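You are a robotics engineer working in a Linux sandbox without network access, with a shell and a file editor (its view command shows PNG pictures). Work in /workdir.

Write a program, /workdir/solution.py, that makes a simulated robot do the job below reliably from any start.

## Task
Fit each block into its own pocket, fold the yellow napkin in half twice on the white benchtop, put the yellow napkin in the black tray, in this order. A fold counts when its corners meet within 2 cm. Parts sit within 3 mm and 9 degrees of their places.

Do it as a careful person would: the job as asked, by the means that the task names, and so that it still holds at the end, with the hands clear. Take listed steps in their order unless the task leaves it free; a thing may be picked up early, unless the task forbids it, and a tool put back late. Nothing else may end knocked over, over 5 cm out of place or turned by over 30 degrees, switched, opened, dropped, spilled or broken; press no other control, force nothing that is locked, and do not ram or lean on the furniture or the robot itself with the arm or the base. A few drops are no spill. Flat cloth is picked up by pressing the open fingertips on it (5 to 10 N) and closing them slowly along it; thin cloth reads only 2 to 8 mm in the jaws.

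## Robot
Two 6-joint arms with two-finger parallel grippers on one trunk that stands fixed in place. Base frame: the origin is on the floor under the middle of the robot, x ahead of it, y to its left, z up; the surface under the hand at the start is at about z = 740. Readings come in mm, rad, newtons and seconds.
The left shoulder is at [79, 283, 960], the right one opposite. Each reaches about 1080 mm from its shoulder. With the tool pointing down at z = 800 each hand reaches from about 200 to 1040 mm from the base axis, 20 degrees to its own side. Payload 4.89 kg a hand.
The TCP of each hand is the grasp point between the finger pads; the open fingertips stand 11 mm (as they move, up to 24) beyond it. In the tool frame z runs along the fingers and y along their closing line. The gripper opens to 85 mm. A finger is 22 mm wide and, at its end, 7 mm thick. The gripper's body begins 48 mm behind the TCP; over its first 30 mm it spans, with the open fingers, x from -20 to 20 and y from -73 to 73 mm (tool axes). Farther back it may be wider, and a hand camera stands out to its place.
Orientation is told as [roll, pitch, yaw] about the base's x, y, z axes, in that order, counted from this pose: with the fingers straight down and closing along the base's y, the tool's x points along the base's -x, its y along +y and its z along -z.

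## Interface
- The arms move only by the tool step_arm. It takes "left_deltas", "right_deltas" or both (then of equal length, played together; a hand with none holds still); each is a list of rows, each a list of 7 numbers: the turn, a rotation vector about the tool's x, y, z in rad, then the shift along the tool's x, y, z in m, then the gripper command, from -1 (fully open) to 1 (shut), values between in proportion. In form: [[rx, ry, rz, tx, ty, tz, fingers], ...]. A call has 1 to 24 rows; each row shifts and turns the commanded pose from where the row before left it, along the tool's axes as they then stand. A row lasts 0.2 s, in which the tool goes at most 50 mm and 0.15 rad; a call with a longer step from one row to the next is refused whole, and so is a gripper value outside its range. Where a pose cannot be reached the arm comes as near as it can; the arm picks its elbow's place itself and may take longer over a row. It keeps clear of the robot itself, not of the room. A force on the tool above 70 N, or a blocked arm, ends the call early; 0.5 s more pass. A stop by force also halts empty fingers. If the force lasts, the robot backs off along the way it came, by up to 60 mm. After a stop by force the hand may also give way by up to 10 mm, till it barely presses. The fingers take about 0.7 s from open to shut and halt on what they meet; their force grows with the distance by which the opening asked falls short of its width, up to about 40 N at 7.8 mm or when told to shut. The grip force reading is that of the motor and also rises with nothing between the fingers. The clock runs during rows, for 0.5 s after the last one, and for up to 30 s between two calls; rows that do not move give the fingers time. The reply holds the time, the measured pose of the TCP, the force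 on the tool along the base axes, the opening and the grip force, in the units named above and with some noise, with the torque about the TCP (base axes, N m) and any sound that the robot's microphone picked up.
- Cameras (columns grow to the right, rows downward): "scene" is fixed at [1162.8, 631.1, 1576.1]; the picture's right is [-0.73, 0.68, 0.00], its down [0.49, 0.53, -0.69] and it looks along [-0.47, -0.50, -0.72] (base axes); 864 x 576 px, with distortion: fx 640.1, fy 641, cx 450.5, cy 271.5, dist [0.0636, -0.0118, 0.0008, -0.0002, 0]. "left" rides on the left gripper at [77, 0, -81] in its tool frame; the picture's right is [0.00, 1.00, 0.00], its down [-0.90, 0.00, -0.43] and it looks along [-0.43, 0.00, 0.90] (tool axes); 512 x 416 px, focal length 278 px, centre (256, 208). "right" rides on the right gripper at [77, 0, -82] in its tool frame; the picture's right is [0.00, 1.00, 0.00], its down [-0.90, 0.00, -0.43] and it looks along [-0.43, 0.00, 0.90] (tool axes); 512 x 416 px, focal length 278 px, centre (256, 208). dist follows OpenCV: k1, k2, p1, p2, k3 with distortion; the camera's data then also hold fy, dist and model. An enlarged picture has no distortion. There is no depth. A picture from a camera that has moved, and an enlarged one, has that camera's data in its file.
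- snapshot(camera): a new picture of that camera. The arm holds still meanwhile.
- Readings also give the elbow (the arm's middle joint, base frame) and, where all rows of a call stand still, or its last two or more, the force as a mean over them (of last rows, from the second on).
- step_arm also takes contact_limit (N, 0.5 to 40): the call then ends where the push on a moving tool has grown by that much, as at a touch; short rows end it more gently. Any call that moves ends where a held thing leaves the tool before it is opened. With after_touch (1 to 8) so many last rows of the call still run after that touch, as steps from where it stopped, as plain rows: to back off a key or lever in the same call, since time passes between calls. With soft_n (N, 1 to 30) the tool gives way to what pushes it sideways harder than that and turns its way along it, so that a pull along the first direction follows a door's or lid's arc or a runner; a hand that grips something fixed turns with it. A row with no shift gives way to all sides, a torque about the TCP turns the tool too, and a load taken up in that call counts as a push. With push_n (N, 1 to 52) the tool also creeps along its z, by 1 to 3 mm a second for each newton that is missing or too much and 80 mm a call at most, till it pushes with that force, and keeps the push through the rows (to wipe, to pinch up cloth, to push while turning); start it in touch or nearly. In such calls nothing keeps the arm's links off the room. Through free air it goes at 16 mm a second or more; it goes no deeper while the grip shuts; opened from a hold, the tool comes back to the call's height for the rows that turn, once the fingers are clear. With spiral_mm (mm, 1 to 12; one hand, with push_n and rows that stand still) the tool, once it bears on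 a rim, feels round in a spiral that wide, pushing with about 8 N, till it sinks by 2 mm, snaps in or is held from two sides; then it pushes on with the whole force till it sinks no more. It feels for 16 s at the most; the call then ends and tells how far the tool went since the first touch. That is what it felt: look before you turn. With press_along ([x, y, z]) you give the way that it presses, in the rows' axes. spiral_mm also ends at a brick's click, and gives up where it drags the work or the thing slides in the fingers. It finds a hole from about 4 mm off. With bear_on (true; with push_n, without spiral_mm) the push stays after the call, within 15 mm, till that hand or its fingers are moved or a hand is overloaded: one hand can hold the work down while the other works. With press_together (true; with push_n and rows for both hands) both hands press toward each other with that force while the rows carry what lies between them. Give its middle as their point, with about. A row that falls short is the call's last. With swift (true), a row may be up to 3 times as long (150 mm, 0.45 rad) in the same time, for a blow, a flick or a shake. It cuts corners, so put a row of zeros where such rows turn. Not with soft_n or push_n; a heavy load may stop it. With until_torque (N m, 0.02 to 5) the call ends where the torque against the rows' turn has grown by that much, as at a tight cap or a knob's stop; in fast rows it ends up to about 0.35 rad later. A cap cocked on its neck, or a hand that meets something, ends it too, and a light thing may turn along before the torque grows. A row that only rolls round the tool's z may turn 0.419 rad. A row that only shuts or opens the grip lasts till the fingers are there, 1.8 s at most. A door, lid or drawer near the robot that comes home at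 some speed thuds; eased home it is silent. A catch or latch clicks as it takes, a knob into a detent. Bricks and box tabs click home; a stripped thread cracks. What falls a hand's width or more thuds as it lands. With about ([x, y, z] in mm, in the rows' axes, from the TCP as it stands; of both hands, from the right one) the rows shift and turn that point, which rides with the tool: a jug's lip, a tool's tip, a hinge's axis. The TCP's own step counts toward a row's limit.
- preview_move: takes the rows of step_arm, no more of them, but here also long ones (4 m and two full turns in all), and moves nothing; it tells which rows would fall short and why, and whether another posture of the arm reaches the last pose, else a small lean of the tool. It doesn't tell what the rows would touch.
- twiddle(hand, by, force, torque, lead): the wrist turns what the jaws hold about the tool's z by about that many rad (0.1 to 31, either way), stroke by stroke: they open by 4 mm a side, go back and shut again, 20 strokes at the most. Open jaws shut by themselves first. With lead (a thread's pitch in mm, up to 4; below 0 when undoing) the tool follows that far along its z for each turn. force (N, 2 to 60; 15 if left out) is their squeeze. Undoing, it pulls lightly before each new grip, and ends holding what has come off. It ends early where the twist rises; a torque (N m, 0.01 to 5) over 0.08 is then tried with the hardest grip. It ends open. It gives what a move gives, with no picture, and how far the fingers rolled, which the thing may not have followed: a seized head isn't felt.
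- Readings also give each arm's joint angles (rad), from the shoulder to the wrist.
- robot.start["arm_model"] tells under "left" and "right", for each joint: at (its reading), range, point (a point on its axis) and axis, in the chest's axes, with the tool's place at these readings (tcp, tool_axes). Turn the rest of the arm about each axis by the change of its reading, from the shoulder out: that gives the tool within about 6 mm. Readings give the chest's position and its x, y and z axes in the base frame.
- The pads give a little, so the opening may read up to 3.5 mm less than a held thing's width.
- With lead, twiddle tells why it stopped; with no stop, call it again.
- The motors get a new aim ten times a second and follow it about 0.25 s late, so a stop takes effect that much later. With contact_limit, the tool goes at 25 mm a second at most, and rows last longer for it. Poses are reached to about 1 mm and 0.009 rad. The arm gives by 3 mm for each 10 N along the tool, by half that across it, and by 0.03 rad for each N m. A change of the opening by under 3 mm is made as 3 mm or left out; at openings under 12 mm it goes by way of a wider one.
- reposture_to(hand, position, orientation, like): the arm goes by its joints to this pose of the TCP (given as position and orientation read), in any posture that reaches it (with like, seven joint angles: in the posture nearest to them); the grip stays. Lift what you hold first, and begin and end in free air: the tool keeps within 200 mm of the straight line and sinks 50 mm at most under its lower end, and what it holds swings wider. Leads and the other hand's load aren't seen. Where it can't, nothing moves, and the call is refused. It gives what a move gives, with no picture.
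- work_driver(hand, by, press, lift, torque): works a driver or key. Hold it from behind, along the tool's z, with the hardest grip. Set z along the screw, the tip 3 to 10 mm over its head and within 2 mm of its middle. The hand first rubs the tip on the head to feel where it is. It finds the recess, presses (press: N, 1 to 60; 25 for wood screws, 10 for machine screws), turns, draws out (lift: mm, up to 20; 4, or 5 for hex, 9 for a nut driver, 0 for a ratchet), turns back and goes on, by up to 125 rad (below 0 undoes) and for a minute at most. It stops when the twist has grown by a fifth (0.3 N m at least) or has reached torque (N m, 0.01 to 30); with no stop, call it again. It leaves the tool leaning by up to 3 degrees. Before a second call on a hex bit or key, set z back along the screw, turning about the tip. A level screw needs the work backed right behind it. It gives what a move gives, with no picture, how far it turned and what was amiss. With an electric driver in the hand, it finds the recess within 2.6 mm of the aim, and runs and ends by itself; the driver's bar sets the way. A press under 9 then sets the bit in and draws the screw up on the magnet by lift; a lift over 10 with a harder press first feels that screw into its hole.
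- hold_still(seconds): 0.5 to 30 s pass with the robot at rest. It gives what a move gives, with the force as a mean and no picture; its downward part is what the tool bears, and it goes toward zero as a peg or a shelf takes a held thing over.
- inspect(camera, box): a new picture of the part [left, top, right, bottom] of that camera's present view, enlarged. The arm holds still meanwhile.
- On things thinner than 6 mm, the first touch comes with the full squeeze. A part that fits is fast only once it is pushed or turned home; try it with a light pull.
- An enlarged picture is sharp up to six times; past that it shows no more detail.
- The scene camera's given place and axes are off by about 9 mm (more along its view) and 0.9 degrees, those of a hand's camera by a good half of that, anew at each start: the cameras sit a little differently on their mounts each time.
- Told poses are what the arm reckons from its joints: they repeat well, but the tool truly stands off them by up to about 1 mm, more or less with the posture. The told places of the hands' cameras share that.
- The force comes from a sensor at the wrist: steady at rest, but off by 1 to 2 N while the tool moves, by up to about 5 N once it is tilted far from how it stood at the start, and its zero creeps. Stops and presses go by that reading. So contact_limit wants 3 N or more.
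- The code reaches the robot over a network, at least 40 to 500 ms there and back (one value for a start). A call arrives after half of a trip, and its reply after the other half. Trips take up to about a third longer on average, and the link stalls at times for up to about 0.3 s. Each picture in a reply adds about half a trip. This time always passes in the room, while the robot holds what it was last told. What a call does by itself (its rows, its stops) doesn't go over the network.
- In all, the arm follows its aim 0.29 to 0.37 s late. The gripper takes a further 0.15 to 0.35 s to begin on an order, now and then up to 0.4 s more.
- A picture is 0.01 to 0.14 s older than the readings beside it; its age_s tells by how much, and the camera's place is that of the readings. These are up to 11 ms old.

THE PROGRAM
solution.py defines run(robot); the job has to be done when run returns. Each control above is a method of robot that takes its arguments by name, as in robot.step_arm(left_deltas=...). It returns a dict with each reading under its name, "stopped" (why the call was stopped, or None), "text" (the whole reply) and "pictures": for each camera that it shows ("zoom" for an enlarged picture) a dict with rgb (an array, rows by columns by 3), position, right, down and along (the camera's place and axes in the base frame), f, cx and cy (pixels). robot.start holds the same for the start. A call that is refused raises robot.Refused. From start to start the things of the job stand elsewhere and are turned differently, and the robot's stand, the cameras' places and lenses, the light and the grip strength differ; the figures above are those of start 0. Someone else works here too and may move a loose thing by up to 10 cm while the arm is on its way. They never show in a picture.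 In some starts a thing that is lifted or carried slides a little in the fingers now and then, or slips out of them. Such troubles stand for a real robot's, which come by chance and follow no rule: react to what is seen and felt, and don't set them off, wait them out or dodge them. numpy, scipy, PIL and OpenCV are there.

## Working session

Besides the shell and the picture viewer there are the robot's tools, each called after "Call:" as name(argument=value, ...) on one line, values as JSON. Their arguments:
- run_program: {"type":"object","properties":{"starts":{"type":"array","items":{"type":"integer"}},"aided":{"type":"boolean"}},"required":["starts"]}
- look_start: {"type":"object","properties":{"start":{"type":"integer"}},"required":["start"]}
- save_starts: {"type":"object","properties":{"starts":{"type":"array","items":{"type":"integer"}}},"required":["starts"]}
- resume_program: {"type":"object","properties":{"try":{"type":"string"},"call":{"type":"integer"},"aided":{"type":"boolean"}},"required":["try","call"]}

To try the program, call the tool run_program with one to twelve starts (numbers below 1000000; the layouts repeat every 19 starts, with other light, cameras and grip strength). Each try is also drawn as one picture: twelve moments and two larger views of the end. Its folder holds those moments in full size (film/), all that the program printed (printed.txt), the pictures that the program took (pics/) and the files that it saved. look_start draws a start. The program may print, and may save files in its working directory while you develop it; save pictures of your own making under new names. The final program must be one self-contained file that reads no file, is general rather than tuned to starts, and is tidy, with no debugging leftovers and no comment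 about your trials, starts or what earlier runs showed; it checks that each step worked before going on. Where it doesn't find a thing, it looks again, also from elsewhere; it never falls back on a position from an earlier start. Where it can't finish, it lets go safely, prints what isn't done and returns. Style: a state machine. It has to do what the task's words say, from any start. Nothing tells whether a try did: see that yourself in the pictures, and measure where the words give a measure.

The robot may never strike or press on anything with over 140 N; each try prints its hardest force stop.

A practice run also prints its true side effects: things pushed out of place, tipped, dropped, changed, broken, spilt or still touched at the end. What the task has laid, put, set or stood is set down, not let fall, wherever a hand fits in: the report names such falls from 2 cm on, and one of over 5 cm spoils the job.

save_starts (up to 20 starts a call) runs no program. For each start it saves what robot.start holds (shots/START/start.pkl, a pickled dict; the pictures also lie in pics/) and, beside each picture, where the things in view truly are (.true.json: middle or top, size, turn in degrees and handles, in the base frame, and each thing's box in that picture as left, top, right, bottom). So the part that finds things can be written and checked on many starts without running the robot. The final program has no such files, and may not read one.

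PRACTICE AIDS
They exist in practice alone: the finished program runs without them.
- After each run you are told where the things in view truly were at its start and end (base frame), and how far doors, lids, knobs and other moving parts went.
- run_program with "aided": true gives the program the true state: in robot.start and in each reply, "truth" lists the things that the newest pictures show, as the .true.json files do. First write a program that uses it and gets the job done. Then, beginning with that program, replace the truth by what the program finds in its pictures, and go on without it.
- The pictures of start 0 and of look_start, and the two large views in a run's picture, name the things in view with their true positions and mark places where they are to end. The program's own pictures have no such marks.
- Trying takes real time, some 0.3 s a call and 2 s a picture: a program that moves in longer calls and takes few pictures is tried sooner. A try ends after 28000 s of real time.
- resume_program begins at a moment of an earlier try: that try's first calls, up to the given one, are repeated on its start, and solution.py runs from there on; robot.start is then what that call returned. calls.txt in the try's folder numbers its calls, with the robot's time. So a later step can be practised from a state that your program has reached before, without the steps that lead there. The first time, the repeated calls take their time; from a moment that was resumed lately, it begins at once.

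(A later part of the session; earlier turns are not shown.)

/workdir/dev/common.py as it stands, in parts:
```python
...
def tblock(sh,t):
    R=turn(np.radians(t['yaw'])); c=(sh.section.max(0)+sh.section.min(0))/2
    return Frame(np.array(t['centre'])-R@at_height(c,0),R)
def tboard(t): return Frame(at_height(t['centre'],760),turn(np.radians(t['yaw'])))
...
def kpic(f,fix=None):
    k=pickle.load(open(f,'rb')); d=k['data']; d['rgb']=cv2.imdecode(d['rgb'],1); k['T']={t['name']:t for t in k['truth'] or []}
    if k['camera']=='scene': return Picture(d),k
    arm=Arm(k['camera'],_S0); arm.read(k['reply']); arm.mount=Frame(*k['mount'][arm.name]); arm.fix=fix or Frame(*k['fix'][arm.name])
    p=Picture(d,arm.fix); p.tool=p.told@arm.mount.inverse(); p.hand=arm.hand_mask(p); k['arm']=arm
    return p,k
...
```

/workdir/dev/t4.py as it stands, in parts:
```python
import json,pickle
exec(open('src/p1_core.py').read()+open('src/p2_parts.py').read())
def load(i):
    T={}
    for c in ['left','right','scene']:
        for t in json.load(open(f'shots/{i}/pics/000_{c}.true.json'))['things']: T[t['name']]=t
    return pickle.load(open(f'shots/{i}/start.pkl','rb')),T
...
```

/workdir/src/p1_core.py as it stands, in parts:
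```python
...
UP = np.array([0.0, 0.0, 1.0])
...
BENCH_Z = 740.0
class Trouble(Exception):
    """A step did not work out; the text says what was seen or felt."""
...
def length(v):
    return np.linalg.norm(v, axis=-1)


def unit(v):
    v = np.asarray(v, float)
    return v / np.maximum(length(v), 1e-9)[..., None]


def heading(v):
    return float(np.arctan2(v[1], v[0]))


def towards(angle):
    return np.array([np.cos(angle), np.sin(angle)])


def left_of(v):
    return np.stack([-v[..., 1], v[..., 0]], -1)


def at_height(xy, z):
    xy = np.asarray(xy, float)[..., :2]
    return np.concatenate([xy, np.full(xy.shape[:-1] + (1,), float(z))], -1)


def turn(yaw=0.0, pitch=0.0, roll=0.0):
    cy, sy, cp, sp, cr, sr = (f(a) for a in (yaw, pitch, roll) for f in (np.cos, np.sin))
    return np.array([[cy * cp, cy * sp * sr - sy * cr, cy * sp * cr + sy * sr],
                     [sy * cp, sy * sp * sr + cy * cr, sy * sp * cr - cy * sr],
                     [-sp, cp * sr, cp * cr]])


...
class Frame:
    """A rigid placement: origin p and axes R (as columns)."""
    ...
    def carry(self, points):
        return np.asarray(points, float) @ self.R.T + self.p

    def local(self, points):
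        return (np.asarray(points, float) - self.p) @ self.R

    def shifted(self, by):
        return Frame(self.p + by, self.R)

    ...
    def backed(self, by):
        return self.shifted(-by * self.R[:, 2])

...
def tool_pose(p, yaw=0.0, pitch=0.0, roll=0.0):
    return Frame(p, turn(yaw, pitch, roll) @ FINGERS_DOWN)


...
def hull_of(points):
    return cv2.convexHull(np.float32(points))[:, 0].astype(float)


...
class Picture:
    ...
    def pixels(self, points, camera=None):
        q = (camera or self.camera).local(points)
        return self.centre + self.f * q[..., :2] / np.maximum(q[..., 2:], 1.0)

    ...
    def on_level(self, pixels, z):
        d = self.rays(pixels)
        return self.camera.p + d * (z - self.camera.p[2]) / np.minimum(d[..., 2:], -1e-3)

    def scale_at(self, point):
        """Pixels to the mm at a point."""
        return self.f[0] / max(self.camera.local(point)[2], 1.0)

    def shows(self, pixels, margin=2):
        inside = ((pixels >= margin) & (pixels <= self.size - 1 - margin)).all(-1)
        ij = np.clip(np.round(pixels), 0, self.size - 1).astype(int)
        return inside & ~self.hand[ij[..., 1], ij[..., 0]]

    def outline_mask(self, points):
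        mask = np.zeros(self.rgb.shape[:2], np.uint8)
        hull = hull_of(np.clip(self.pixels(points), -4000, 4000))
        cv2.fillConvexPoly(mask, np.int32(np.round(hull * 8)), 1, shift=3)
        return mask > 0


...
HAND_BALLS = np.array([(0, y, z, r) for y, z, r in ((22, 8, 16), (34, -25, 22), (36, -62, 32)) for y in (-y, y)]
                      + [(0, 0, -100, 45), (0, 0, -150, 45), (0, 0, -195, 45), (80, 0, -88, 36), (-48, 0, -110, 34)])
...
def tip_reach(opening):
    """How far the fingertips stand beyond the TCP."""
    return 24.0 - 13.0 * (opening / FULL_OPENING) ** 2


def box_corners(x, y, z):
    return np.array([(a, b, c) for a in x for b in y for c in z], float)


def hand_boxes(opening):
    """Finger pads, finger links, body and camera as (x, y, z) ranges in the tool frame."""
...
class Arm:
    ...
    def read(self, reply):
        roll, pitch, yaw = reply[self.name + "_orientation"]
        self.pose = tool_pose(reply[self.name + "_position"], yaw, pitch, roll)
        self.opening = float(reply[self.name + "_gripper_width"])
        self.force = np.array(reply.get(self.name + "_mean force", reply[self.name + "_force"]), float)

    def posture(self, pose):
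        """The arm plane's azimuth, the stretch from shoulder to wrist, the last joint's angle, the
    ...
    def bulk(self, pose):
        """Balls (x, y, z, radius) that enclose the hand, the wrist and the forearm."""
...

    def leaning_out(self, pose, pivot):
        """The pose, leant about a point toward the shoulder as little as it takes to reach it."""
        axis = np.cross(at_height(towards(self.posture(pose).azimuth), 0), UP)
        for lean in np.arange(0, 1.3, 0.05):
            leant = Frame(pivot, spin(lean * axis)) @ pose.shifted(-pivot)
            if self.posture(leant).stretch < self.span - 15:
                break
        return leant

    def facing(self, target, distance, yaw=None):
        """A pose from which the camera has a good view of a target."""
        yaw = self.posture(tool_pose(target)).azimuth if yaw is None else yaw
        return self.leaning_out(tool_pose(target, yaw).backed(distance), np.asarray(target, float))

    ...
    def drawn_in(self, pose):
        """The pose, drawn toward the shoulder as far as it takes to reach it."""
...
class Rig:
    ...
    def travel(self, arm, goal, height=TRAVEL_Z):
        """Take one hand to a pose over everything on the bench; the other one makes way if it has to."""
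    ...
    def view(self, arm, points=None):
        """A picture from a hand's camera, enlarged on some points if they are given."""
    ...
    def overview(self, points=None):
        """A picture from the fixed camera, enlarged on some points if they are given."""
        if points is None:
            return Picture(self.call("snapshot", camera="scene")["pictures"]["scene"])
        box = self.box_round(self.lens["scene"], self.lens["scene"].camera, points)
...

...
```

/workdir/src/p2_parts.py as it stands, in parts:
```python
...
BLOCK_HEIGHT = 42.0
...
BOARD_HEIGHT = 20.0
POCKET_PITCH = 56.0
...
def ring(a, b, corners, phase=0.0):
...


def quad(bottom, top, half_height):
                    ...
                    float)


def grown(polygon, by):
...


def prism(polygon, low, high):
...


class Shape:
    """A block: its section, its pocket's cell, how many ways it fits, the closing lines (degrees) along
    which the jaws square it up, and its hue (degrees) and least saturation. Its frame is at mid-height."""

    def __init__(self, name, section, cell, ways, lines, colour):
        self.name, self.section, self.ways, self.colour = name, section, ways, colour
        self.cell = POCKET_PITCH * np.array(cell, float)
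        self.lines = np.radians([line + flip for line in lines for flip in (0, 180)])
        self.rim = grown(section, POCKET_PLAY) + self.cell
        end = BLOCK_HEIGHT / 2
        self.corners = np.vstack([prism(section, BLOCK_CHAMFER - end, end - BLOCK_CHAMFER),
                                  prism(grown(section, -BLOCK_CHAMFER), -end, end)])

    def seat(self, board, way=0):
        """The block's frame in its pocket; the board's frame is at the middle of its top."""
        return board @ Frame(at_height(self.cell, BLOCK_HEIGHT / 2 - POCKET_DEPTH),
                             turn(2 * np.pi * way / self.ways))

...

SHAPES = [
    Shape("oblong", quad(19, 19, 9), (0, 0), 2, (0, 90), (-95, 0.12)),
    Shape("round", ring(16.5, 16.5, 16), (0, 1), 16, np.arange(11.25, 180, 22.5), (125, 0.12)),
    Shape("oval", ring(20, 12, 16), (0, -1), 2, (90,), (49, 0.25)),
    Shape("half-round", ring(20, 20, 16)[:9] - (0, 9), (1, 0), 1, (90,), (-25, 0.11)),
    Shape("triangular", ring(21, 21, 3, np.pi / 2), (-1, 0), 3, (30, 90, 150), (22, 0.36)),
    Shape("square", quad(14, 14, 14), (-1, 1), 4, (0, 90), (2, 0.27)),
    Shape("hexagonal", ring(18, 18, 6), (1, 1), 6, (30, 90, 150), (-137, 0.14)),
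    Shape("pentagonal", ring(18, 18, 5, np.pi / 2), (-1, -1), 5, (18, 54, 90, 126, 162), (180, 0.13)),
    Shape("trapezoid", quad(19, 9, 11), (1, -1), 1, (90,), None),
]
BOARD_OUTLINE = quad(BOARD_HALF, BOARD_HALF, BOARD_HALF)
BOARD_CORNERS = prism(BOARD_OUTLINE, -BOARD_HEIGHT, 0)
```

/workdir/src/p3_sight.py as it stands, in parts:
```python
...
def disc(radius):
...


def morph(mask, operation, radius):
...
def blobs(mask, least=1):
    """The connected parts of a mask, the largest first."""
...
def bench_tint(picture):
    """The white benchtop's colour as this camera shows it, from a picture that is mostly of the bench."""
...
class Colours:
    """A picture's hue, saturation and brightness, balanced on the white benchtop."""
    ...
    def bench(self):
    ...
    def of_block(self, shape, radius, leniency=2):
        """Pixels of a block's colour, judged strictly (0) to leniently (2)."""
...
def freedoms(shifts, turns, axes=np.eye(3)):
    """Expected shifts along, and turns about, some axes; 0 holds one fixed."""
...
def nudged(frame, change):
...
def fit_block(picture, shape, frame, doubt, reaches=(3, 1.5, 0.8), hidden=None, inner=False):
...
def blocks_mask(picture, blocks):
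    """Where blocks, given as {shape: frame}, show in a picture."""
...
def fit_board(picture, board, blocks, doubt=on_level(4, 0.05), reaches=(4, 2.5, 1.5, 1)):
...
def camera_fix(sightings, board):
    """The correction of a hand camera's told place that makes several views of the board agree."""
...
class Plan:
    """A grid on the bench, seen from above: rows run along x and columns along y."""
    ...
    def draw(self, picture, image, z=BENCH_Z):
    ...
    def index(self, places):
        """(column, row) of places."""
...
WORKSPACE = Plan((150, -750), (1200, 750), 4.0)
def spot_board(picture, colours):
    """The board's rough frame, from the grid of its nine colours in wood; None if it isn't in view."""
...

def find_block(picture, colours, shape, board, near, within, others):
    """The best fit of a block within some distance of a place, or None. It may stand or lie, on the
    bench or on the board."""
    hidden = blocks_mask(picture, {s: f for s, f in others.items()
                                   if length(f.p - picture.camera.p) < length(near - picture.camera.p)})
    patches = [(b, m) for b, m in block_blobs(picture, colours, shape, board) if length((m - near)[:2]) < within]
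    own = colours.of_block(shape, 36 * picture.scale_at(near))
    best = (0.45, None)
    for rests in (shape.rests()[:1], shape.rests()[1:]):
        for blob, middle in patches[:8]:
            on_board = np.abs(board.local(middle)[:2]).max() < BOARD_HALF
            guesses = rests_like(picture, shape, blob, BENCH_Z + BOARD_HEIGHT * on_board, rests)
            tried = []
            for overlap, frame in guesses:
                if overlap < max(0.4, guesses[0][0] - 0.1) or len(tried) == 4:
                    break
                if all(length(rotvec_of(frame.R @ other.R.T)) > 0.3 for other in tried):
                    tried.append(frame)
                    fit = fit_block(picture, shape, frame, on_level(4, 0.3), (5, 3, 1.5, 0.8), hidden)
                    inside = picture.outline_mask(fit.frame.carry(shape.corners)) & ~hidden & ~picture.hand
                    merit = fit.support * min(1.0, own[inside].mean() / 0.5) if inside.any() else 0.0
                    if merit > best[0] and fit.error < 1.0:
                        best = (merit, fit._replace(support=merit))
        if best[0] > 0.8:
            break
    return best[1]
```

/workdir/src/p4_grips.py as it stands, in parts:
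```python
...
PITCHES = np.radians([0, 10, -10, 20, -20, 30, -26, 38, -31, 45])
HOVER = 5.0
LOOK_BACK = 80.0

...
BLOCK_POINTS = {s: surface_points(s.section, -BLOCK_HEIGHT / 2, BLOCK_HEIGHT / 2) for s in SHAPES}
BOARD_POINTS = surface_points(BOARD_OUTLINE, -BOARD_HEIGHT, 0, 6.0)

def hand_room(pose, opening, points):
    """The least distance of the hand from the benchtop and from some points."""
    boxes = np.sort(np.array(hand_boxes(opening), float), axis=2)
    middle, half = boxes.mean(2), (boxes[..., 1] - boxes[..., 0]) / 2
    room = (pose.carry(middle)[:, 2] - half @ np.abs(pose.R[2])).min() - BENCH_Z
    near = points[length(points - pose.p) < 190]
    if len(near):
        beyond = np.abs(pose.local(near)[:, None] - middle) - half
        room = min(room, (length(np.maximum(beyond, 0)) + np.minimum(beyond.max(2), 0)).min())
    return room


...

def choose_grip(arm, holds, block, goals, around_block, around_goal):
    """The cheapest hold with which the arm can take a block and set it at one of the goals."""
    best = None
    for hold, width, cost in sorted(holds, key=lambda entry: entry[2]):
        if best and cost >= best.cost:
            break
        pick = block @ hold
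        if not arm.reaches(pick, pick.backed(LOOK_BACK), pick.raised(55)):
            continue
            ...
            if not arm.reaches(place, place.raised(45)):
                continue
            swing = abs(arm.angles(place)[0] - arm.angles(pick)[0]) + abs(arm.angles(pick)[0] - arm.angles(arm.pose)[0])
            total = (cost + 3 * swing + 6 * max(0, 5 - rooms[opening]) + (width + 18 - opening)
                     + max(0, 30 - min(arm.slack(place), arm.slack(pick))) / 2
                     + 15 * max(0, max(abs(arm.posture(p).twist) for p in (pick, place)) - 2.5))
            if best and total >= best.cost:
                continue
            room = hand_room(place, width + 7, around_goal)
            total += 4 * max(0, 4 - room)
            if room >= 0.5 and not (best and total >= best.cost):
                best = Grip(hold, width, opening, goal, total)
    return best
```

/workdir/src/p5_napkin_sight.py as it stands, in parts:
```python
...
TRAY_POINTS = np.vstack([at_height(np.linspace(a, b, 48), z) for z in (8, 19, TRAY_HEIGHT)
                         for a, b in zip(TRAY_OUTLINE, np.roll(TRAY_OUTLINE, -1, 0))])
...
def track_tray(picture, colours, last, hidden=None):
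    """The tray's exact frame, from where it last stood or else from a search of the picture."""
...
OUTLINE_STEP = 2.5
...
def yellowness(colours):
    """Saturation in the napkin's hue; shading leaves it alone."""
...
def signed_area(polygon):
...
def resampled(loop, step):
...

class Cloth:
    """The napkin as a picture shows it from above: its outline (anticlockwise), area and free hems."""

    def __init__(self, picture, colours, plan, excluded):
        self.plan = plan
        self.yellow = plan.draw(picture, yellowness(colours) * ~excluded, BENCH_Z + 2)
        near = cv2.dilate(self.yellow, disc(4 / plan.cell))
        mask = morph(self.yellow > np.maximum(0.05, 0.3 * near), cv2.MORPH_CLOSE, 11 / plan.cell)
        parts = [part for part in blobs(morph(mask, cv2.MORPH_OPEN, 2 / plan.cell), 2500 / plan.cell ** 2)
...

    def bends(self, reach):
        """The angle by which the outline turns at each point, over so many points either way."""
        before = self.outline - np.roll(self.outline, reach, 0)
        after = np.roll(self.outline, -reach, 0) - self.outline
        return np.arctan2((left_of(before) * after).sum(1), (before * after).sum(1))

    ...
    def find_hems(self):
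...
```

```bash
cd /workdir && python3 - <<'E'
s=open('src/p2_parts.py').read()
s=s.replace('''    """A block: its section, its pocket's cell, how many ways it fits, the closing lines (degrees) along
    which the jaws square it up, and its hue (degrees) and least saturation. Its frame is at mid-height."""

    def __init__(self, name, section, cell, ways, lines, colour):
        self.name, self.section, self.ways, self.colour = name, section, ways, colour
        self.cell = POCKET_PITCH * np.array(cell, float)
        self.lines = np.radians([line + flip for line in lines for flip in (0, 180)])
''','''    """A block: its section, its pocket's cell, how many ways it fits, the closing lines (degrees) along
    which the jaws square it up, those along which they only hold it, and its hue (degrees) and least
    saturation. Its frame is at mid-height."""

    def __init__(self, name, section, cell, ways, lines, spare_lines, colour):
        self.name, self.section, self.ways, self.colour = name, section, ways, colour
        self.cell = POCKET_PITCH * np.array(cell, float)
        self.lines = [(np.radians(line + flip), line in lines) for line in (*lines, *spare_lines) for flip in (0, 180)]
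''')
a=s.index('SHAPES = ['); b=s.index('BOARD_OUTLINE =')
s=s[:a]+'''SHAPES = [
    Shape("oblong", quad(19, 19, 9), (0, 0), 2, (0, 90), (), (-95, 0.12)),
    Shape("round", ring(16.5, 16.5, 16), (0, 1), 16, np.arange(11.25, 180, 22.5), (), (125, 0.12)),
    Shape("oval", ring(20, 12, 16), (0, -1), 2, (90,), (0,), (49, 0.25)),
    Shape("half-round", ring(20, 20, 16)[:9] - (0, 9), (1, 0), 1, (90,), (0,), (-25, 0.11)),
    Shape("triangular", ring(21, 21, 3, np.pi / 2), (-1, 0), 3, (30, 90, 150), (), (22, 0.36)),
    Shape("square", quad(14, 14, 14), (-1, 1), 4, (0, 90), (), (2, 0.27)),
    Shape("hexagonal", ring(18, 18, 6), (1, 1), 6, (30, 90, 150), (), (-137, 0.14)),
    Shape("pentagonal", ring(18, 18, 5, np.pi / 2), (-1, -1), 5, (18, 54, 90, 126, 162), (), (180, 0.13)),
    Shape("trapezoid", quad(19, 9, 11), (1, -1), 1, (90,), (0,), None),
]
'''+s[b:]
open('src/p2_parts.py','w').write(s)

s=open('src/p4_grips.py').read()
a=s.index('def hand_room'); b=s.index('def choose_grip')
s=s[:a]+'''def hand_room(pose, opening, points, solid=False):
    """The least distance of the hand from the benchtop and from some points; `solid` counts the gap
    between the fingers as part of the hand."""
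    boxes = hand_boxes(opening) + solid * [((-11, 11), (-opening / 2, opening / 2), (-45, tip_reach(opening)))]
    boxes = np.sort(np.array(boxes, float), axis=2)
    middle, half = boxes.mean(2), (boxes[..., 1] - boxes[..., 0]) / 2
    room = (pose.carry(middle)[:, 2] - half @ np.abs(pose.R[2])).min() - BENCH_Z
    near = points[length(points - pose.p) < 190]
    if len(near):
        beyond = np.abs(pose.local(near)[:, None] - middle) - half
        room = min(room, (length(np.maximum(beyond, 0)) + np.minimum(beyond.max(2), 0)).min())
    return room


def jaws_on(shape, line):
    """The point midway between the jaws, and their opening, when they close on a block along a line."""
    across = shape.section @ towards(line)
    along = shape.section @ left_of(towards(line))
    touching = along[(across > across.max() - 0.5) | (across < across.min() + 0.5)]
    middle = towards(line) * (across.max() + across.min()) + left_of(towards(line)) * (touching.max() + touching.min())
    return middle / 2, float(np.ptp(across))


def upright_holds(shape):
    """Tool frames in a standing block's frame, each with the width held and a cost."""
    holds = []
    for line, squares in shape.lines:
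        middle, width = jaws_on(shape, line)
        for pitch in PITCHES:
            depth = 10.0 if abs(pitch) < 0.4 else 8.0
            pads = tool_pose(at_height(middle, BLOCK_HEIGHT / 2 - depth), line - np.pi / 2, pitch)
            holds.append((pads.backed(tip_reach(width) - 10), width, np.degrees(abs(pitch)) + 35 * (not squares)))
    return holds


def raising_holds(shape, block):
    """Holds on a lying block with which it can be stood on its end at -z."""
    holds = []
    for line in heading(np.cross(block.R[2], UP)) + np.array([0, np.pi]):
        middle, width = jaws_on(shape, line)
        for pitch in np.radians([50, 55, 60, 65, -30, -35]):
            for depth in (11.0, 16.0):
                pads = tool_pose(at_height(middle, BLOCK_HEIGHT / 2 - depth), line - np.pi / 2, pitch)
                hold = pads.backed(tip_reach(width) - 10)
                lowest = (block @ hold).carry(box_corners((-11, 11), (0,), (tip_reach(width),)))[:, 2].min()
                lift = max(0.0, block.carry(shape.corners)[:, 2].min() + 1.5 - lowest)
                if (block @ hold).R[2, 2] < -0.45:
                    holds.append((hold.shifted(lift * block.R[2]), width, abs(np.degrees(pitch) - 55) / 3 + depth))
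    return holds


'''+s[b:]
s=s.replace('''            room = hand_room(place, width + 7, around_goal)
''','''            room = min(hand_room(place, width + 7, around_goal), arm.ground_room(place), arm.ground_room(pick))
''')
s=s.replace("HOVER = 5.0\n","")
open('src/p4_grips.py','w').write(s)

s=open('src/p1_core.py').read()
s=s.replace('''    def leaning_out(self''','''    def ground_room(self, pose):
        """How far the wrist and the forearm keep above the things on the bench."""
        links = self.bulk(pose)[len(HAND_BALLS):]
        return float((links[:, 2] - links[:, 3]).min() - BENCH_Z - 50)

    def leaning_out(self''')
open('src/p1_core.py','w').write(s)

s=open('src/p5_napkin_sight.py').read()
a=s.index('class Cloth:'); b=s.index('    def bends(')
s=s[:a]+'''def see_cloth(picture, colours, plan, excluded):
    """The napkin in a picture, or None."""
    yellow = plan.draw(picture, yellowness(colours) * ~excluded, BENCH_Z + 2)
    near = cv2.dilate(yellow, disc(4 / plan.cell))
    mask = morph(yellow > np.maximum(0.05, 0.3 * near), cv2.MORPH_CLOSE, 10 / plan.cell)
    for part in blobs(morph(mask, cv2.MORPH_OPEN, 2 / plan.cell), 6000 / plan.cell ** 2):
        if np.percentile(yellow[part], 85) > 0.3:
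            return Cloth(plan, yellow, ndimage.binary_fill_holes(part), plan.draw(picture, np.ones(excluded.shape), BENCH_Z + 2) > 0.5)
    return None


class Cloth:
    """The napkin as a picture shows it from above: its outline (anticlockwise), area and free hems."""

    def __init__(self, plan, yellow, mask, seen):
        self.plan, self.yellow, self.mask = plan, yellow, mask
        contour = max(cv2.findContours(np.uint8(mask), cv2.RETR_EXTERNAL, cv2.CHAIN_APPROX_NONE)[0], key=len)
        loop = ndimage.gaussian_filter1d(plan.place(contour[:, 0]), 1.5, axis=0, mode="wrap")
        self.outline = resampled(loop if signed_area(loop) > 0 else loop[::-1], OUTLINE_STEP)
        self.area = signed_area(self.outline)
        self.middle = (self.outline.min(0) + self.outline.max(0)) / 2
        self.whole = bool(plan.read(plan.room(seen), self.outline).min() > 4 + plan.cell)
        self.depth = plan.room(mask)
        self.hems = self.find_hems()

'''+s[b:]
open('src/p5_napkin_sight.py','w').write(s)
E
cat > src/p6_survey.py <<'E'
# ---------------------------------------------------------------- what is known of the bench

SIDEWAYS = -np.pi / 2


class Scene:
    """Where things stand, and the looking with the left hand's camera that finds it out."""

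    def __init__(self, rig):
        self.rig, self.arm = rig, rig.left
        self.tints = {name: bench_tint(picture) for name, picture in rig.lens.items()}
        self.board = self.tray = self.front = self.napkin = None
        self.loose, self.seated = {}, set()

    def blocks(self, but=None):
        frames = {**self.loose, **{shape: shape.seat(self.board) for shape in self.seated}}
        return {shape: frame for shape, frame in frames.items() if shape is not but}

    def obstacles(self, but=None):
        """Points on the hard things that stand on the bench."""
        points = [frame.carry(BLOCK_POINTS[shape]) for shape, frame in self.blocks(but).items()]
        return np.vstack([self.board.carry(BOARD_POINTS), self.tray.carry(TRAY_POINTS), *points])

    def napkin_points(self):
        return at_height(self.napkin.plan.places[::3, ::3][self.napkin.depth[::3, ::3] > 6], BENCH_Z + 22)

    def look(self, points=None):
        picture = self.rig.view(self.arm, points)
        return picture, Colours(picture, self.tints[self.arm.name])

    def look_from(self, pose, points=None):
        self.rig.travel(self.arm, self.arm.drawn_in(pose))
        return self.look(points)

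    def hint(self, spot):
        picture = self.rig.overview()
        return spot(picture, Colours(picture, self.tints["scene"]))

    def search(self, thing, spot, hint, yaw=0.0):
        """Look for a thing near a hint, then all over the bench; gives what `spot` makes of it."""
        sides = (350, 100, 550, -150) if yaw == 0 else (-50, -250, 200, 450)
        places = [(x, y) for y in sides for x in (620, 850, 420)]
        if hint is not None:
            places = [hint[:2], hint[:2] - (60, 0)] + places
        for place in places:
            found = spot(*self.look_from(self.arm.facing(at_height(place, BENCH_Z), 400, yaw)))
            if found is not None:
                return found
        raise Trouble(f"{thing} is nowhere to be seen")

    # The fixed things

    def find_board(self):
        def spot(picture, colours):
            for guess in (self.board, spot_board(picture, colours)):
                if guess is not None:
                    hiding = {shape: shape.seat(guess) for shape in self.seated}
                    fit = fit_board(picture, guess, hiding, freedoms((5, 5, 5), (0.01, 0.01, 0.06)), (6, 4, 2.5, 1.5, 1))
                    if fit.support > 0.4:
                        return Frame(at_height(fit.frame.p, BENCH_Z + BOARD_HEIGHT), turn(fit.frame.yaw))
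            return None

        hint = self.board or self.hint(spot_board)
        self.board = self.search("the board", spot, hint and hint.p)

    def calibrate(self):
        """Find how the camera truly sits on the hand, from several views of the board."""
        arm, middle = self.arm, self.board.p
        azimuth = arm.posture(tool_pose(middle)).azimuth
        poses = [arm.facing(middle + (-170, y, 0), 330, 0.0) for y in (140, -110)]
        poses += [arm.facing(middle, distance, azimuth + swing)
                  for swing, distance in ((0, 260), (1.5, 170), (0, 170), (-1.5, 170))]
        sightings = []
        for pose in poses:
            picture, _ = self.look_from(pose, self.board.carry(BOARD_CORNERS * 1.25))
            fit = fit_board(picture, self.board, {}, freedoms((8, 8, 8), (0.015, 0.015, 0.04)), (14, 9, 6, 4, 2.5, 1.5, 1))
            if fit.support > 0.45:
                sightings.append((picture, fit.matches))
        if len(sightings) < 5:
            raise Trouble("the board was not made out in enough views")
        fix, board, residue = camera_fix(sightings, self.board)
        if residue > 0.35:
            raise Trouble("the views of the board disagree")
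        arm.fix, self.board = fix, board

    def find_front(self):
        hint = self.hint(bench_front)
        self.front = self.search("the bench's front edge", bench_front, hint and np.array([max(hint + 40, 380), 100]))

    def spot_tray(self, picture, colours):
        return track_tray(picture, colours, self.tray, morph(yellowness(colours) > 0.15, cv2.MORPH_DILATE, 4))

    def find_tray(self):
        hint = self.tray or self.hint(spot_tray)
        self.tray = self.search("the tray", self.spot_tray, hint and hint.p + (0, 170, 0), SIDEWAYS)

    # The blocks

    def shows_seated(self, picture, colours, shape):
        """Whether a picture shows a block down in its pocket."""
        seat = shape.seat(self.board)
        nearer = {s: f for s, f in self.blocks(shape).items() if length(f.p - picture.camera.p) < length(seat.p - picture.camera.p)}
        hidden = blocks_mask(picture, nearer)
        fit = fit_block(picture, shape, seat, freedoms((1, 1, 4), (0.03, 0.03, 0.05)), (4, 2, 1), hidden, inner=True)
        merit = fit.support * colour_share(picture, colours, shape, fit.frame, hidden)
        return merit > 0.42 and length(fit.frame.p - seat.p) < 3.0 and fit.frame.lean < 0.08

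    def check_pockets(self):
        """Look at the board from two sides to see which blocks sit in their pockets."""
        self.find_board()
        azimuth = self.arm.posture(tool_pose(self.board.p)).azimuth
        found = set()
        for swing in (0.0, 1.2, -1.2):
            pose = self.arm.facing(self.board.p, 210, azimuth + swing)
            picture, colours = self.look_from(pose, self.board.carry(prism(BOARD_OUTLINE * 1.1, -BOARD_HEIGHT, 30)))
            fit = fit_board(picture, self.board, self.blocks())
            if fit.support > 0.4:
                self.board = fit.frame
            found |= {shape for shape in SHAPES if shape not in found and self.shows_seated(picture, colours, shape)}
            if swing and found >= self.seated or len(found) == len(SHAPES):
                break
        self.seated = found
        self.loose = {shape: frame for shape, frame in self.loose.items() if shape not in found}

    def find_blocks(self):
        """Find the blocks whose places are not known, looking from as many places as it takes."""
        wanted = [shape for shape in SHAPES if shape not in self.blocks()]
        near = [(self.front + x, y) for x in (70, 250) for y in (390, 130)]
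        wider = [(self.front + x, y) for y in (600, -120, 260) for x in (40, 220, 400)]
        best = {}
        for count, place in enumerate(near + [self.board.p[:2] - (70, 0)] + wider):
            enough = 0.75 if count < 5 else 0.55
            wanted = [shape for shape in wanted if shape not in best or best[shape].support < enough]
            if not wanted:
                break
            picture, colours = self.look_from(self.arm.facing(at_height(place, BENCH_Z), 270, 0.0))
            middle = picture.on_level(picture.size * (0.5, 0.4), BENCH_Z)
            for shape in wanted:
                fit = find_block(picture, colours, shape, self.board, middle, 380, self.blocks())
                if fit and (shape not in best or fit.support > best[shape].support):
                    best[shape] = fit
        self.loose.update({shape: fit.frame for shape, fit in best.items()})

    def track(self, shape, least):
        """Look closely at a loose block; gives its frame, or None if it is no longer where it was."""
        frame = self.loose[shape]
        picture, colours = self.look(frame.carry(shape.corners * 1.8))
        nearer = {s: f for s, f in self.blocks(shape).items() if length(f.p - picture.camera.p) < length(frame.p - picture.camera.p)}
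        hidden = blocks_mask(picture, nearer)
        fit = fit_block(picture, shape, frame, on_level(3, 0.1 * (shape.ways < 8)), (4, 2, 1), hidden)
        return fit.frame if fit.support * colour_share(picture, colours, shape, fit.frame, hidden) > least else None

    def refind(self, shape):
        """Look for a block round the place where it was; it counts as lost if it isn't there."""
        last = self.loose.pop(shape)
        pose = self.arm.facing(at_height(last.p, BENCH_Z) - (30, 0, 0), 210, 0.0)
        fit = find_block(*self.look_from(pose), shape, self.board, last.p, 170, self.blocks())
        if fit and fit.support > 0.55:
            self.loose[shape] = fit.frame

    # The napkin

    def spot_napkin(self, picture, colours, plan=WORKSPACE):
        excluded = blocks_mask(picture, self.blocks()) | picture.outline_mask(self.board.carry(BOARD_CORNERS * 1.02))
        return see_cloth(picture, colours, plan, excluded)

    def find_napkin(self, hint=None):
        """See the whole napkin from above, and the tray too if it shows."""
        def spot(picture, colours):
            self.tray = self.spot_tray(picture, colours) or self.tray
            return self.spot_napkin(picture, colours)

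        if hint is None:
            hint = getattr(self.napkin or self.hint(self.spot_napkin), "middle", None)
        rough = self.search("the napkin", spot, hint, SIDEWAYS)
        for distance, yaw, ahead in ((430, SIDEWAYS, 50), (500, SIDEWAYS, 90), (470, 0.0, 70), (520, -0.8, 70), (None, 0, 0)):
            if rough.whole:
                box = prism(grown(hull_of(rough.outline[::8]), 0) + 30 * unit(hull_of(rough.outline[::8]) - rough.middle), BENCH_Z, BENCH_Z + 30)
                reach = np.ptp(rough.outline, axis=0) / 2 + 40
                cloth = self.spot_napkin(*self.look(box), Plan(rough.middle - reach, rough.middle + reach, 1.25))
                if cloth and cloth.whole:
                    self.napkin = cloth
                    return cloth
            if distance:
                target = at_height(rough.middle - ahead * towards(yaw), BENCH_Z)
                rough = spot(*self.look_from(self.arm.facing(target, distance, yaw))) or rough
        raise Trouble("part of the napkin stays hidden")
E
python3 - <<'E'
s=open('/workdir/src/p3_sight.py').read()
s=s.replace('''def find_block(''','''def colour_share(picture, colours, shape, frame, hidden):
    """How fully a block's colour fills its outline, from 0 to 1."""
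    inside = picture.outline_mask(frame.carry(shape.corners)) & ~hidden & ~picture.hand
    own = colours.of_block(shape, 36 * picture.scale_at(frame.p))
    return min(1.0, own[inside].mean() / 0.5) if inside.any() else 0.0


def find_block(''')
s=s.replace('''    own = colours.of_block(shape, 36 * picture.scale_at(near))
''','')
s=s.replace('''                    inside = picture.outline_mask(fit.frame.carry(shape.corners)) & ~hidden & ~picture.hand
                    merit = fit.support * min(1.0, own[inside].mean() / 0.5) if inside.any() else 0.0
''','''                    merit = fit.support * colour_share(picture, colours, shape, fit.frame, hidden)
''')
open('/workdir/src/p3_sight.py','w').write(s)
s=open('/workdir/src/p6_survey.py').read()
s=s.replace('''                box = prism(grown(hull_of(rough.outline[::8]), 0) + 30 * unit(hull_of(rough.outline[::8]) - rough.middle), BENCH_Z, BENCH_Z + 30)
''','''                box = prism(rough.outline + 30 * unit(rough.outline - rough.middle), BENCH_Z, BENCH_Z + 30)
''')
open('/workdir/src/p6_survey.py','w').write(s)
E
cat > dev/v4.py <<'E'
exec(open('dev/common.py').read())
# merits of close looks / seated checks on run 004 pictures
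FIX=pickle.load(open('v/fix.pkl','rb'))
for d in sorted(glob.glob('runs/004_start*')):
    fp,fR,tint=FIX[d]; fix=Frame(fp,fR); print(d[-7:]); seated=[]
    for f in sorted(glob.glob(d+'/k/*.pkl')):
        p,k=kpic(f,fix)
        if k['camera']!='left' or ' ' not in k['tag']: continue
        kind,name=k['tag'].split(); sh=[s for s in SHAPES if s.name==name][0]
        if name+' block' not in k['T'] or kind not in('look','after'): continue
        t=k['T'][name+' block']; P=tblock(sh,t); C=Colours(p,tint); no=np.zeros(p.hand.shape,bool)
        if kind=='look':
            r=fit_block(p,sh,nudged(P,np.array([1.5,-1.5,0,0,0,.05])),on_level(3,.1),(4,2,1)); print('  ',name[:4],'look %.2f*%.2f'%(r.support,colour_share(p,C,sh,r.frame,no)),end=' ')
        else:
            B=tboard(k['T']['block board']); out=[]
            bl={s:tblock(s,k['T'][s.name+' block']) for s in SHAPES if s.name+' block' in k['T']}
            for s in SHAPES:
                seat=s.seat(B); there=s in bl and length(bl[s].p-seat.p)<4
                hid=blocks_mask(p,{o:f for o,f in bl.items() if o is not s and length(f.p-p.camera.p)<length(seat.p-p.camera.p)})
                r=fit_block(p,s,seat,freedoms((1,1,4),(.03,.03,.05)),(4,2,1),hid,inner=True); m=r.support*colour_share(p,C,s,r.frame,hid)
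                if s is sh: print('own',there,'%.2f*%.2f'%(r.support,m/max(r.support,.01)),(r.frame.p-seat.p).round(1),'%.2f'%r.frame.lean,end=' ')
                elif not there: out.append(m)
            print('empty max %.2f'%max(out+[0]))
E
python3 dev/v4.py
```

```text
_start0
   oblo look 0.90*1.00 own True 0.65*1.00 [ 0.  -0.9 -0.9] 0.04 empty max 0.67
   roun look 0.89*1.00 own True 0.52*1.00 [-0.4 -0.5 -0.2] 0.01 empty max 0.67
   oval look 1.00*1.00 start11
   oblo look 0.98*1.00 own True 0.78*0.98 [ 0.4 -0.2  0.4] 0.01 empty max 0.55
   roun look 0.00*1.00 own True 0.62*0.99 [-0.2  0.9  0.1] 0.01 empty max 0.29
   oval look 0.97*1.00 own True 0.76*1.00 [-0.   0.3  0. ] 0.00 empty max 0.44
   tria look 1.00*1.00 own True 0.61*1.00 [0.6 0.1 0.3] 0.01 empty max 0.52
   squa look 1.00*1.00 own True 0.73*1.00 [-0.4 -0.1 -0.1] 0.01 empty max 0.06
   hexa look 0.84*1.00 own True 0.78*1.00 [0.2 0.6 0. ] 0.00 empty max 0.04
   pent look 1.00*1.00 own True 0.67*1.00 [-0.1  0.3 -0.3] 0.01 empty max 0.03
   trap look 0.99*1.00 own True 0.84*1.00 [ 0.3  0.8 -0.1] 0.01 empty max 0.05
start15
   oblo look 1.00*1.00 own True 0.69*0.85 [ 0.6 -1.  -0.6] 0.01 empty max 0.58
   roun look 0.86*1.00 own True 0.59*1.00 [ 0.5 -0.3 -0.9] 0.01 empty max 0.69
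   oval look 0.73*1.00 own True 0.88*1.00 [-0.2  0.4 -1.8] 0.01 empty max 0.22
   half look 0.86*1.00 own True 0.95*1.00 [ 0.1 -0.6 -1.9] 0.01 empty max 0.41
   tria look 0.98*1.00 own True 0.72*1.00 [ 0.4 -0.4  1.1] 0.01 empty max 0.32
   squa look 1.00*1.00 own True 0.80*1.00 [-0.1 -1.1  0.9] 0.01 empty max 0.06
   hexa look 1.00*1.00 own False 0.23*0.56 [ 0.  -0.4  2.1] 0.01 empty max 0.03
   pent look 1.00*1.00 own True 0.68*1.00 [-0.  -0.5  1. ] 0.00 empty max 0.00
   trap look 0.90*1.00 own False 0.46*1.00 [ 1.   0.2 -1.8] 0.02 empty max 0.00
_start4
   oblo look 0.94*1.00 own True 0.67*1.00 [-0.3  0.  -2. ] 0.01 empty max 0.81
   roun look 0.94*1.00 own False 0.47*0.68 [ 0.3 -0.1  3.9] 0.01 empty max 0.65
   oval look 0.96*1.00 own True 0.79*1.00 [-0.2  0.7  0.6] 0.01 empty max 0.62
   half look 0.97*1.00 own True 0.66*1.00 [-0.  -0.2 -0.7] 0.01 empty max 0.30
   tria look 1.00*1.00 own True 0.66*1.00 [-0.3 -0.  -0.2] 0.00 empty max 0.26
   squa look 0.98*1.00 own True 0.77*1.00 [-0.4 -0.7 -0.3] 0.01 empty max 0.21
   hexa look 1.00*1.00 own True 0.76*1.00 [-0.2 -0.1  0.3] 0.01 empty max 0.72
   pent look 0.98*1.00 own True 0.71*1.00 [ 0.  -0.4  0.9] 0.02 empty max 0.10
   trap look 1.00*1.00 own True 0.68*1.00 [-0.1 -0.5 -0.9] 0.01 empty max 0.19
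_start5
   oblo look 0.97*1.00 own True 0.68*1.00 [-0.2  0.  -1.1] 0.00 empty max 0.77
   roun look 0.87*1.00 own False 0.32*0.70 [ 0.2 -0.   2. ] 0.00 empty max 0.67
   oval look 1.00*1.00 own True 0.75*1.00 [-0.2  0.8  0. ] 0.01 empty max 0.55
   half look 0.94*1.00 own True 0.76*1.00 [0.1 0.7 1. ] 0.00 empty max 0.15
   tria look 1.00*1.00 own True 0.69*1.00 [-0.2  1.4 -1.4] 0.01 empty max 0.57
   squa look 1.00*1.00 own True 0.67*1.00 [-0.3 -0.5 -0.4] 0.00 empty max 0.68
   hexa look 0.98*1.00 own True 0.70*1.00 [ 0.1 -0.6  0.8] 0.01 empty max 0.18
   pent look 1.00*1.00 own True 0.66*1.00 [ 0.2  0.8 -1. ] 0.01 empty max 0.28
   trap look 1.00*1.00 own True 0.61*1.00 [-0.2  0.2 -0.3] 0.01 empty max 0.08
```

```bash
cd /workdir && cat > dev/v4.py <<'E'
exec(open('dev/common.py').read())
FIX=pickle.load(open('v/fix.pkl','rb')); yes=[]; no=[]
for d in sorted(glob.glob('runs/004_start*')):
    fp,fR,tint=FIX[d]; fix=Frame(fp,fR); last={}
    for f in sorted(glob.glob(d+'/k/*.pkl')):
        p,k=kpic(f,fix); last.update(k['T'])
        if k['camera']!='left' or not k['tag'].startswith(('after','calib')): continue
        C=Colours(p,tint); B=tboard(last['block board'])
        bl={s:tblock(s,last[s.name+' block']) for s in SHAPES if s.name+' block' in last}
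        for s in SHAPES:
            seat=s.seat(B); there=s in bl and length(bl[s].p-seat.p)<4
            hid=blocks_mask(p,{o:f for o,f in bl.items() if o is not s and length(f.p-p.camera.p)<length(seat.p-p.camera.p)})
            r=fit_block(p,s,seat,freedoms((1,1,4),(.03,.03,.05)),(4,2,1),hid,inner=True)
            whole=p.outline_mask(seat.carry(s.corners)); reg=whole&~hid&~p.hand&~p.outline_mask(B.carry(at_height(grown(s.rim,1.5),0)))
            inview=p.shows(p.pixels(seat.carry(s.corners))).mean()
            if inview<0.9 or reg.sum()<0.25*whole.sum(): continue
            sh=[C.of_block(s,36*p.scale_at(seat.p),l)[reg].mean() for l in (1,2)]
            (yes if there else no).append((s.name[:4],round(r.support,2),*np.round(sh,2),round(length(r.frame.p-seat.p),1),round(r.frame.lean,2),k['tag']=='after '+s.name))
for s in SHAPES:
    y=np.array([r[1:] for r in yes if r[0]==s.name[:4]],float); n=np.array([r[1:] for r in no if r[0]==s.name[:4]],float)
    print(s.name[:4],len(y),'own',int(y[:,5].sum()),'yes min',y[:,:3].min(0),'p10',np.percentile(y[:,:3],10,axis=0).round(2),'maxd',y[:,3:5].max(0),'| no',len(n),'max',n[:,:3].max(0))
E
python3 dev/v4.py
```

```text
oblo 20 own 5 yes min [0.58 0.57 0.57] p10 [0.64 0.62 0.62] maxd [2.   0.06] | no 13 max [0.62 0.   0.  ]
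roun 10 own 3 yes min [0.52 0.7  0.7 ] p10 [0.55 0.73 0.73] maxd [1.7  0.02] | no 28 max [0.55 0.   0.  ]
oval 14 own 3 yes min [0.48 0.78 0.78] p10 [0.58 0.8  0.8 ] maxd [1.9  0.01] | no 21 max [0.42 0.05 0.05]
half 8 own 2 yes min [0.51 0.69 0.69] p10 [0.57 0.73 0.73] maxd [1.7  0.02] | no 23 max [0.52 0.   0.  ]
tria 11 own 4 yes min [0.61 0.82 0.89] p10 [0.63 0.84 0.91] maxd [2.2  0.04] | no 24 max [0.69 0.05 0.66]
squa 5 own 4 yes min [0.63 0.76 0.76] p10 [0.65 0.76 0.76] maxd [1.4  0.01] | no 18 max [0.56 0.   0.  ]
hexa 6 own 3 yes min [0.54 0.74 0.74] p10 [0.58 0.77 0.78] maxd [1.3  0.02] | no 24 max [0.46 0.   0.  ]
pent 4 own 4 yes min [0.66 0.77 0.77] p10 [0.66 0.77 0.78] maxd [1.3  0.02] | no 29 max [0.43 0.   0.  ]
trap 3 own 3 yes min [0.61 0.65 0.68] p10 [0.62 0.67 0.69] maxd [1.   0.01] | no 24 max [0.53 0.01 0.14]
```

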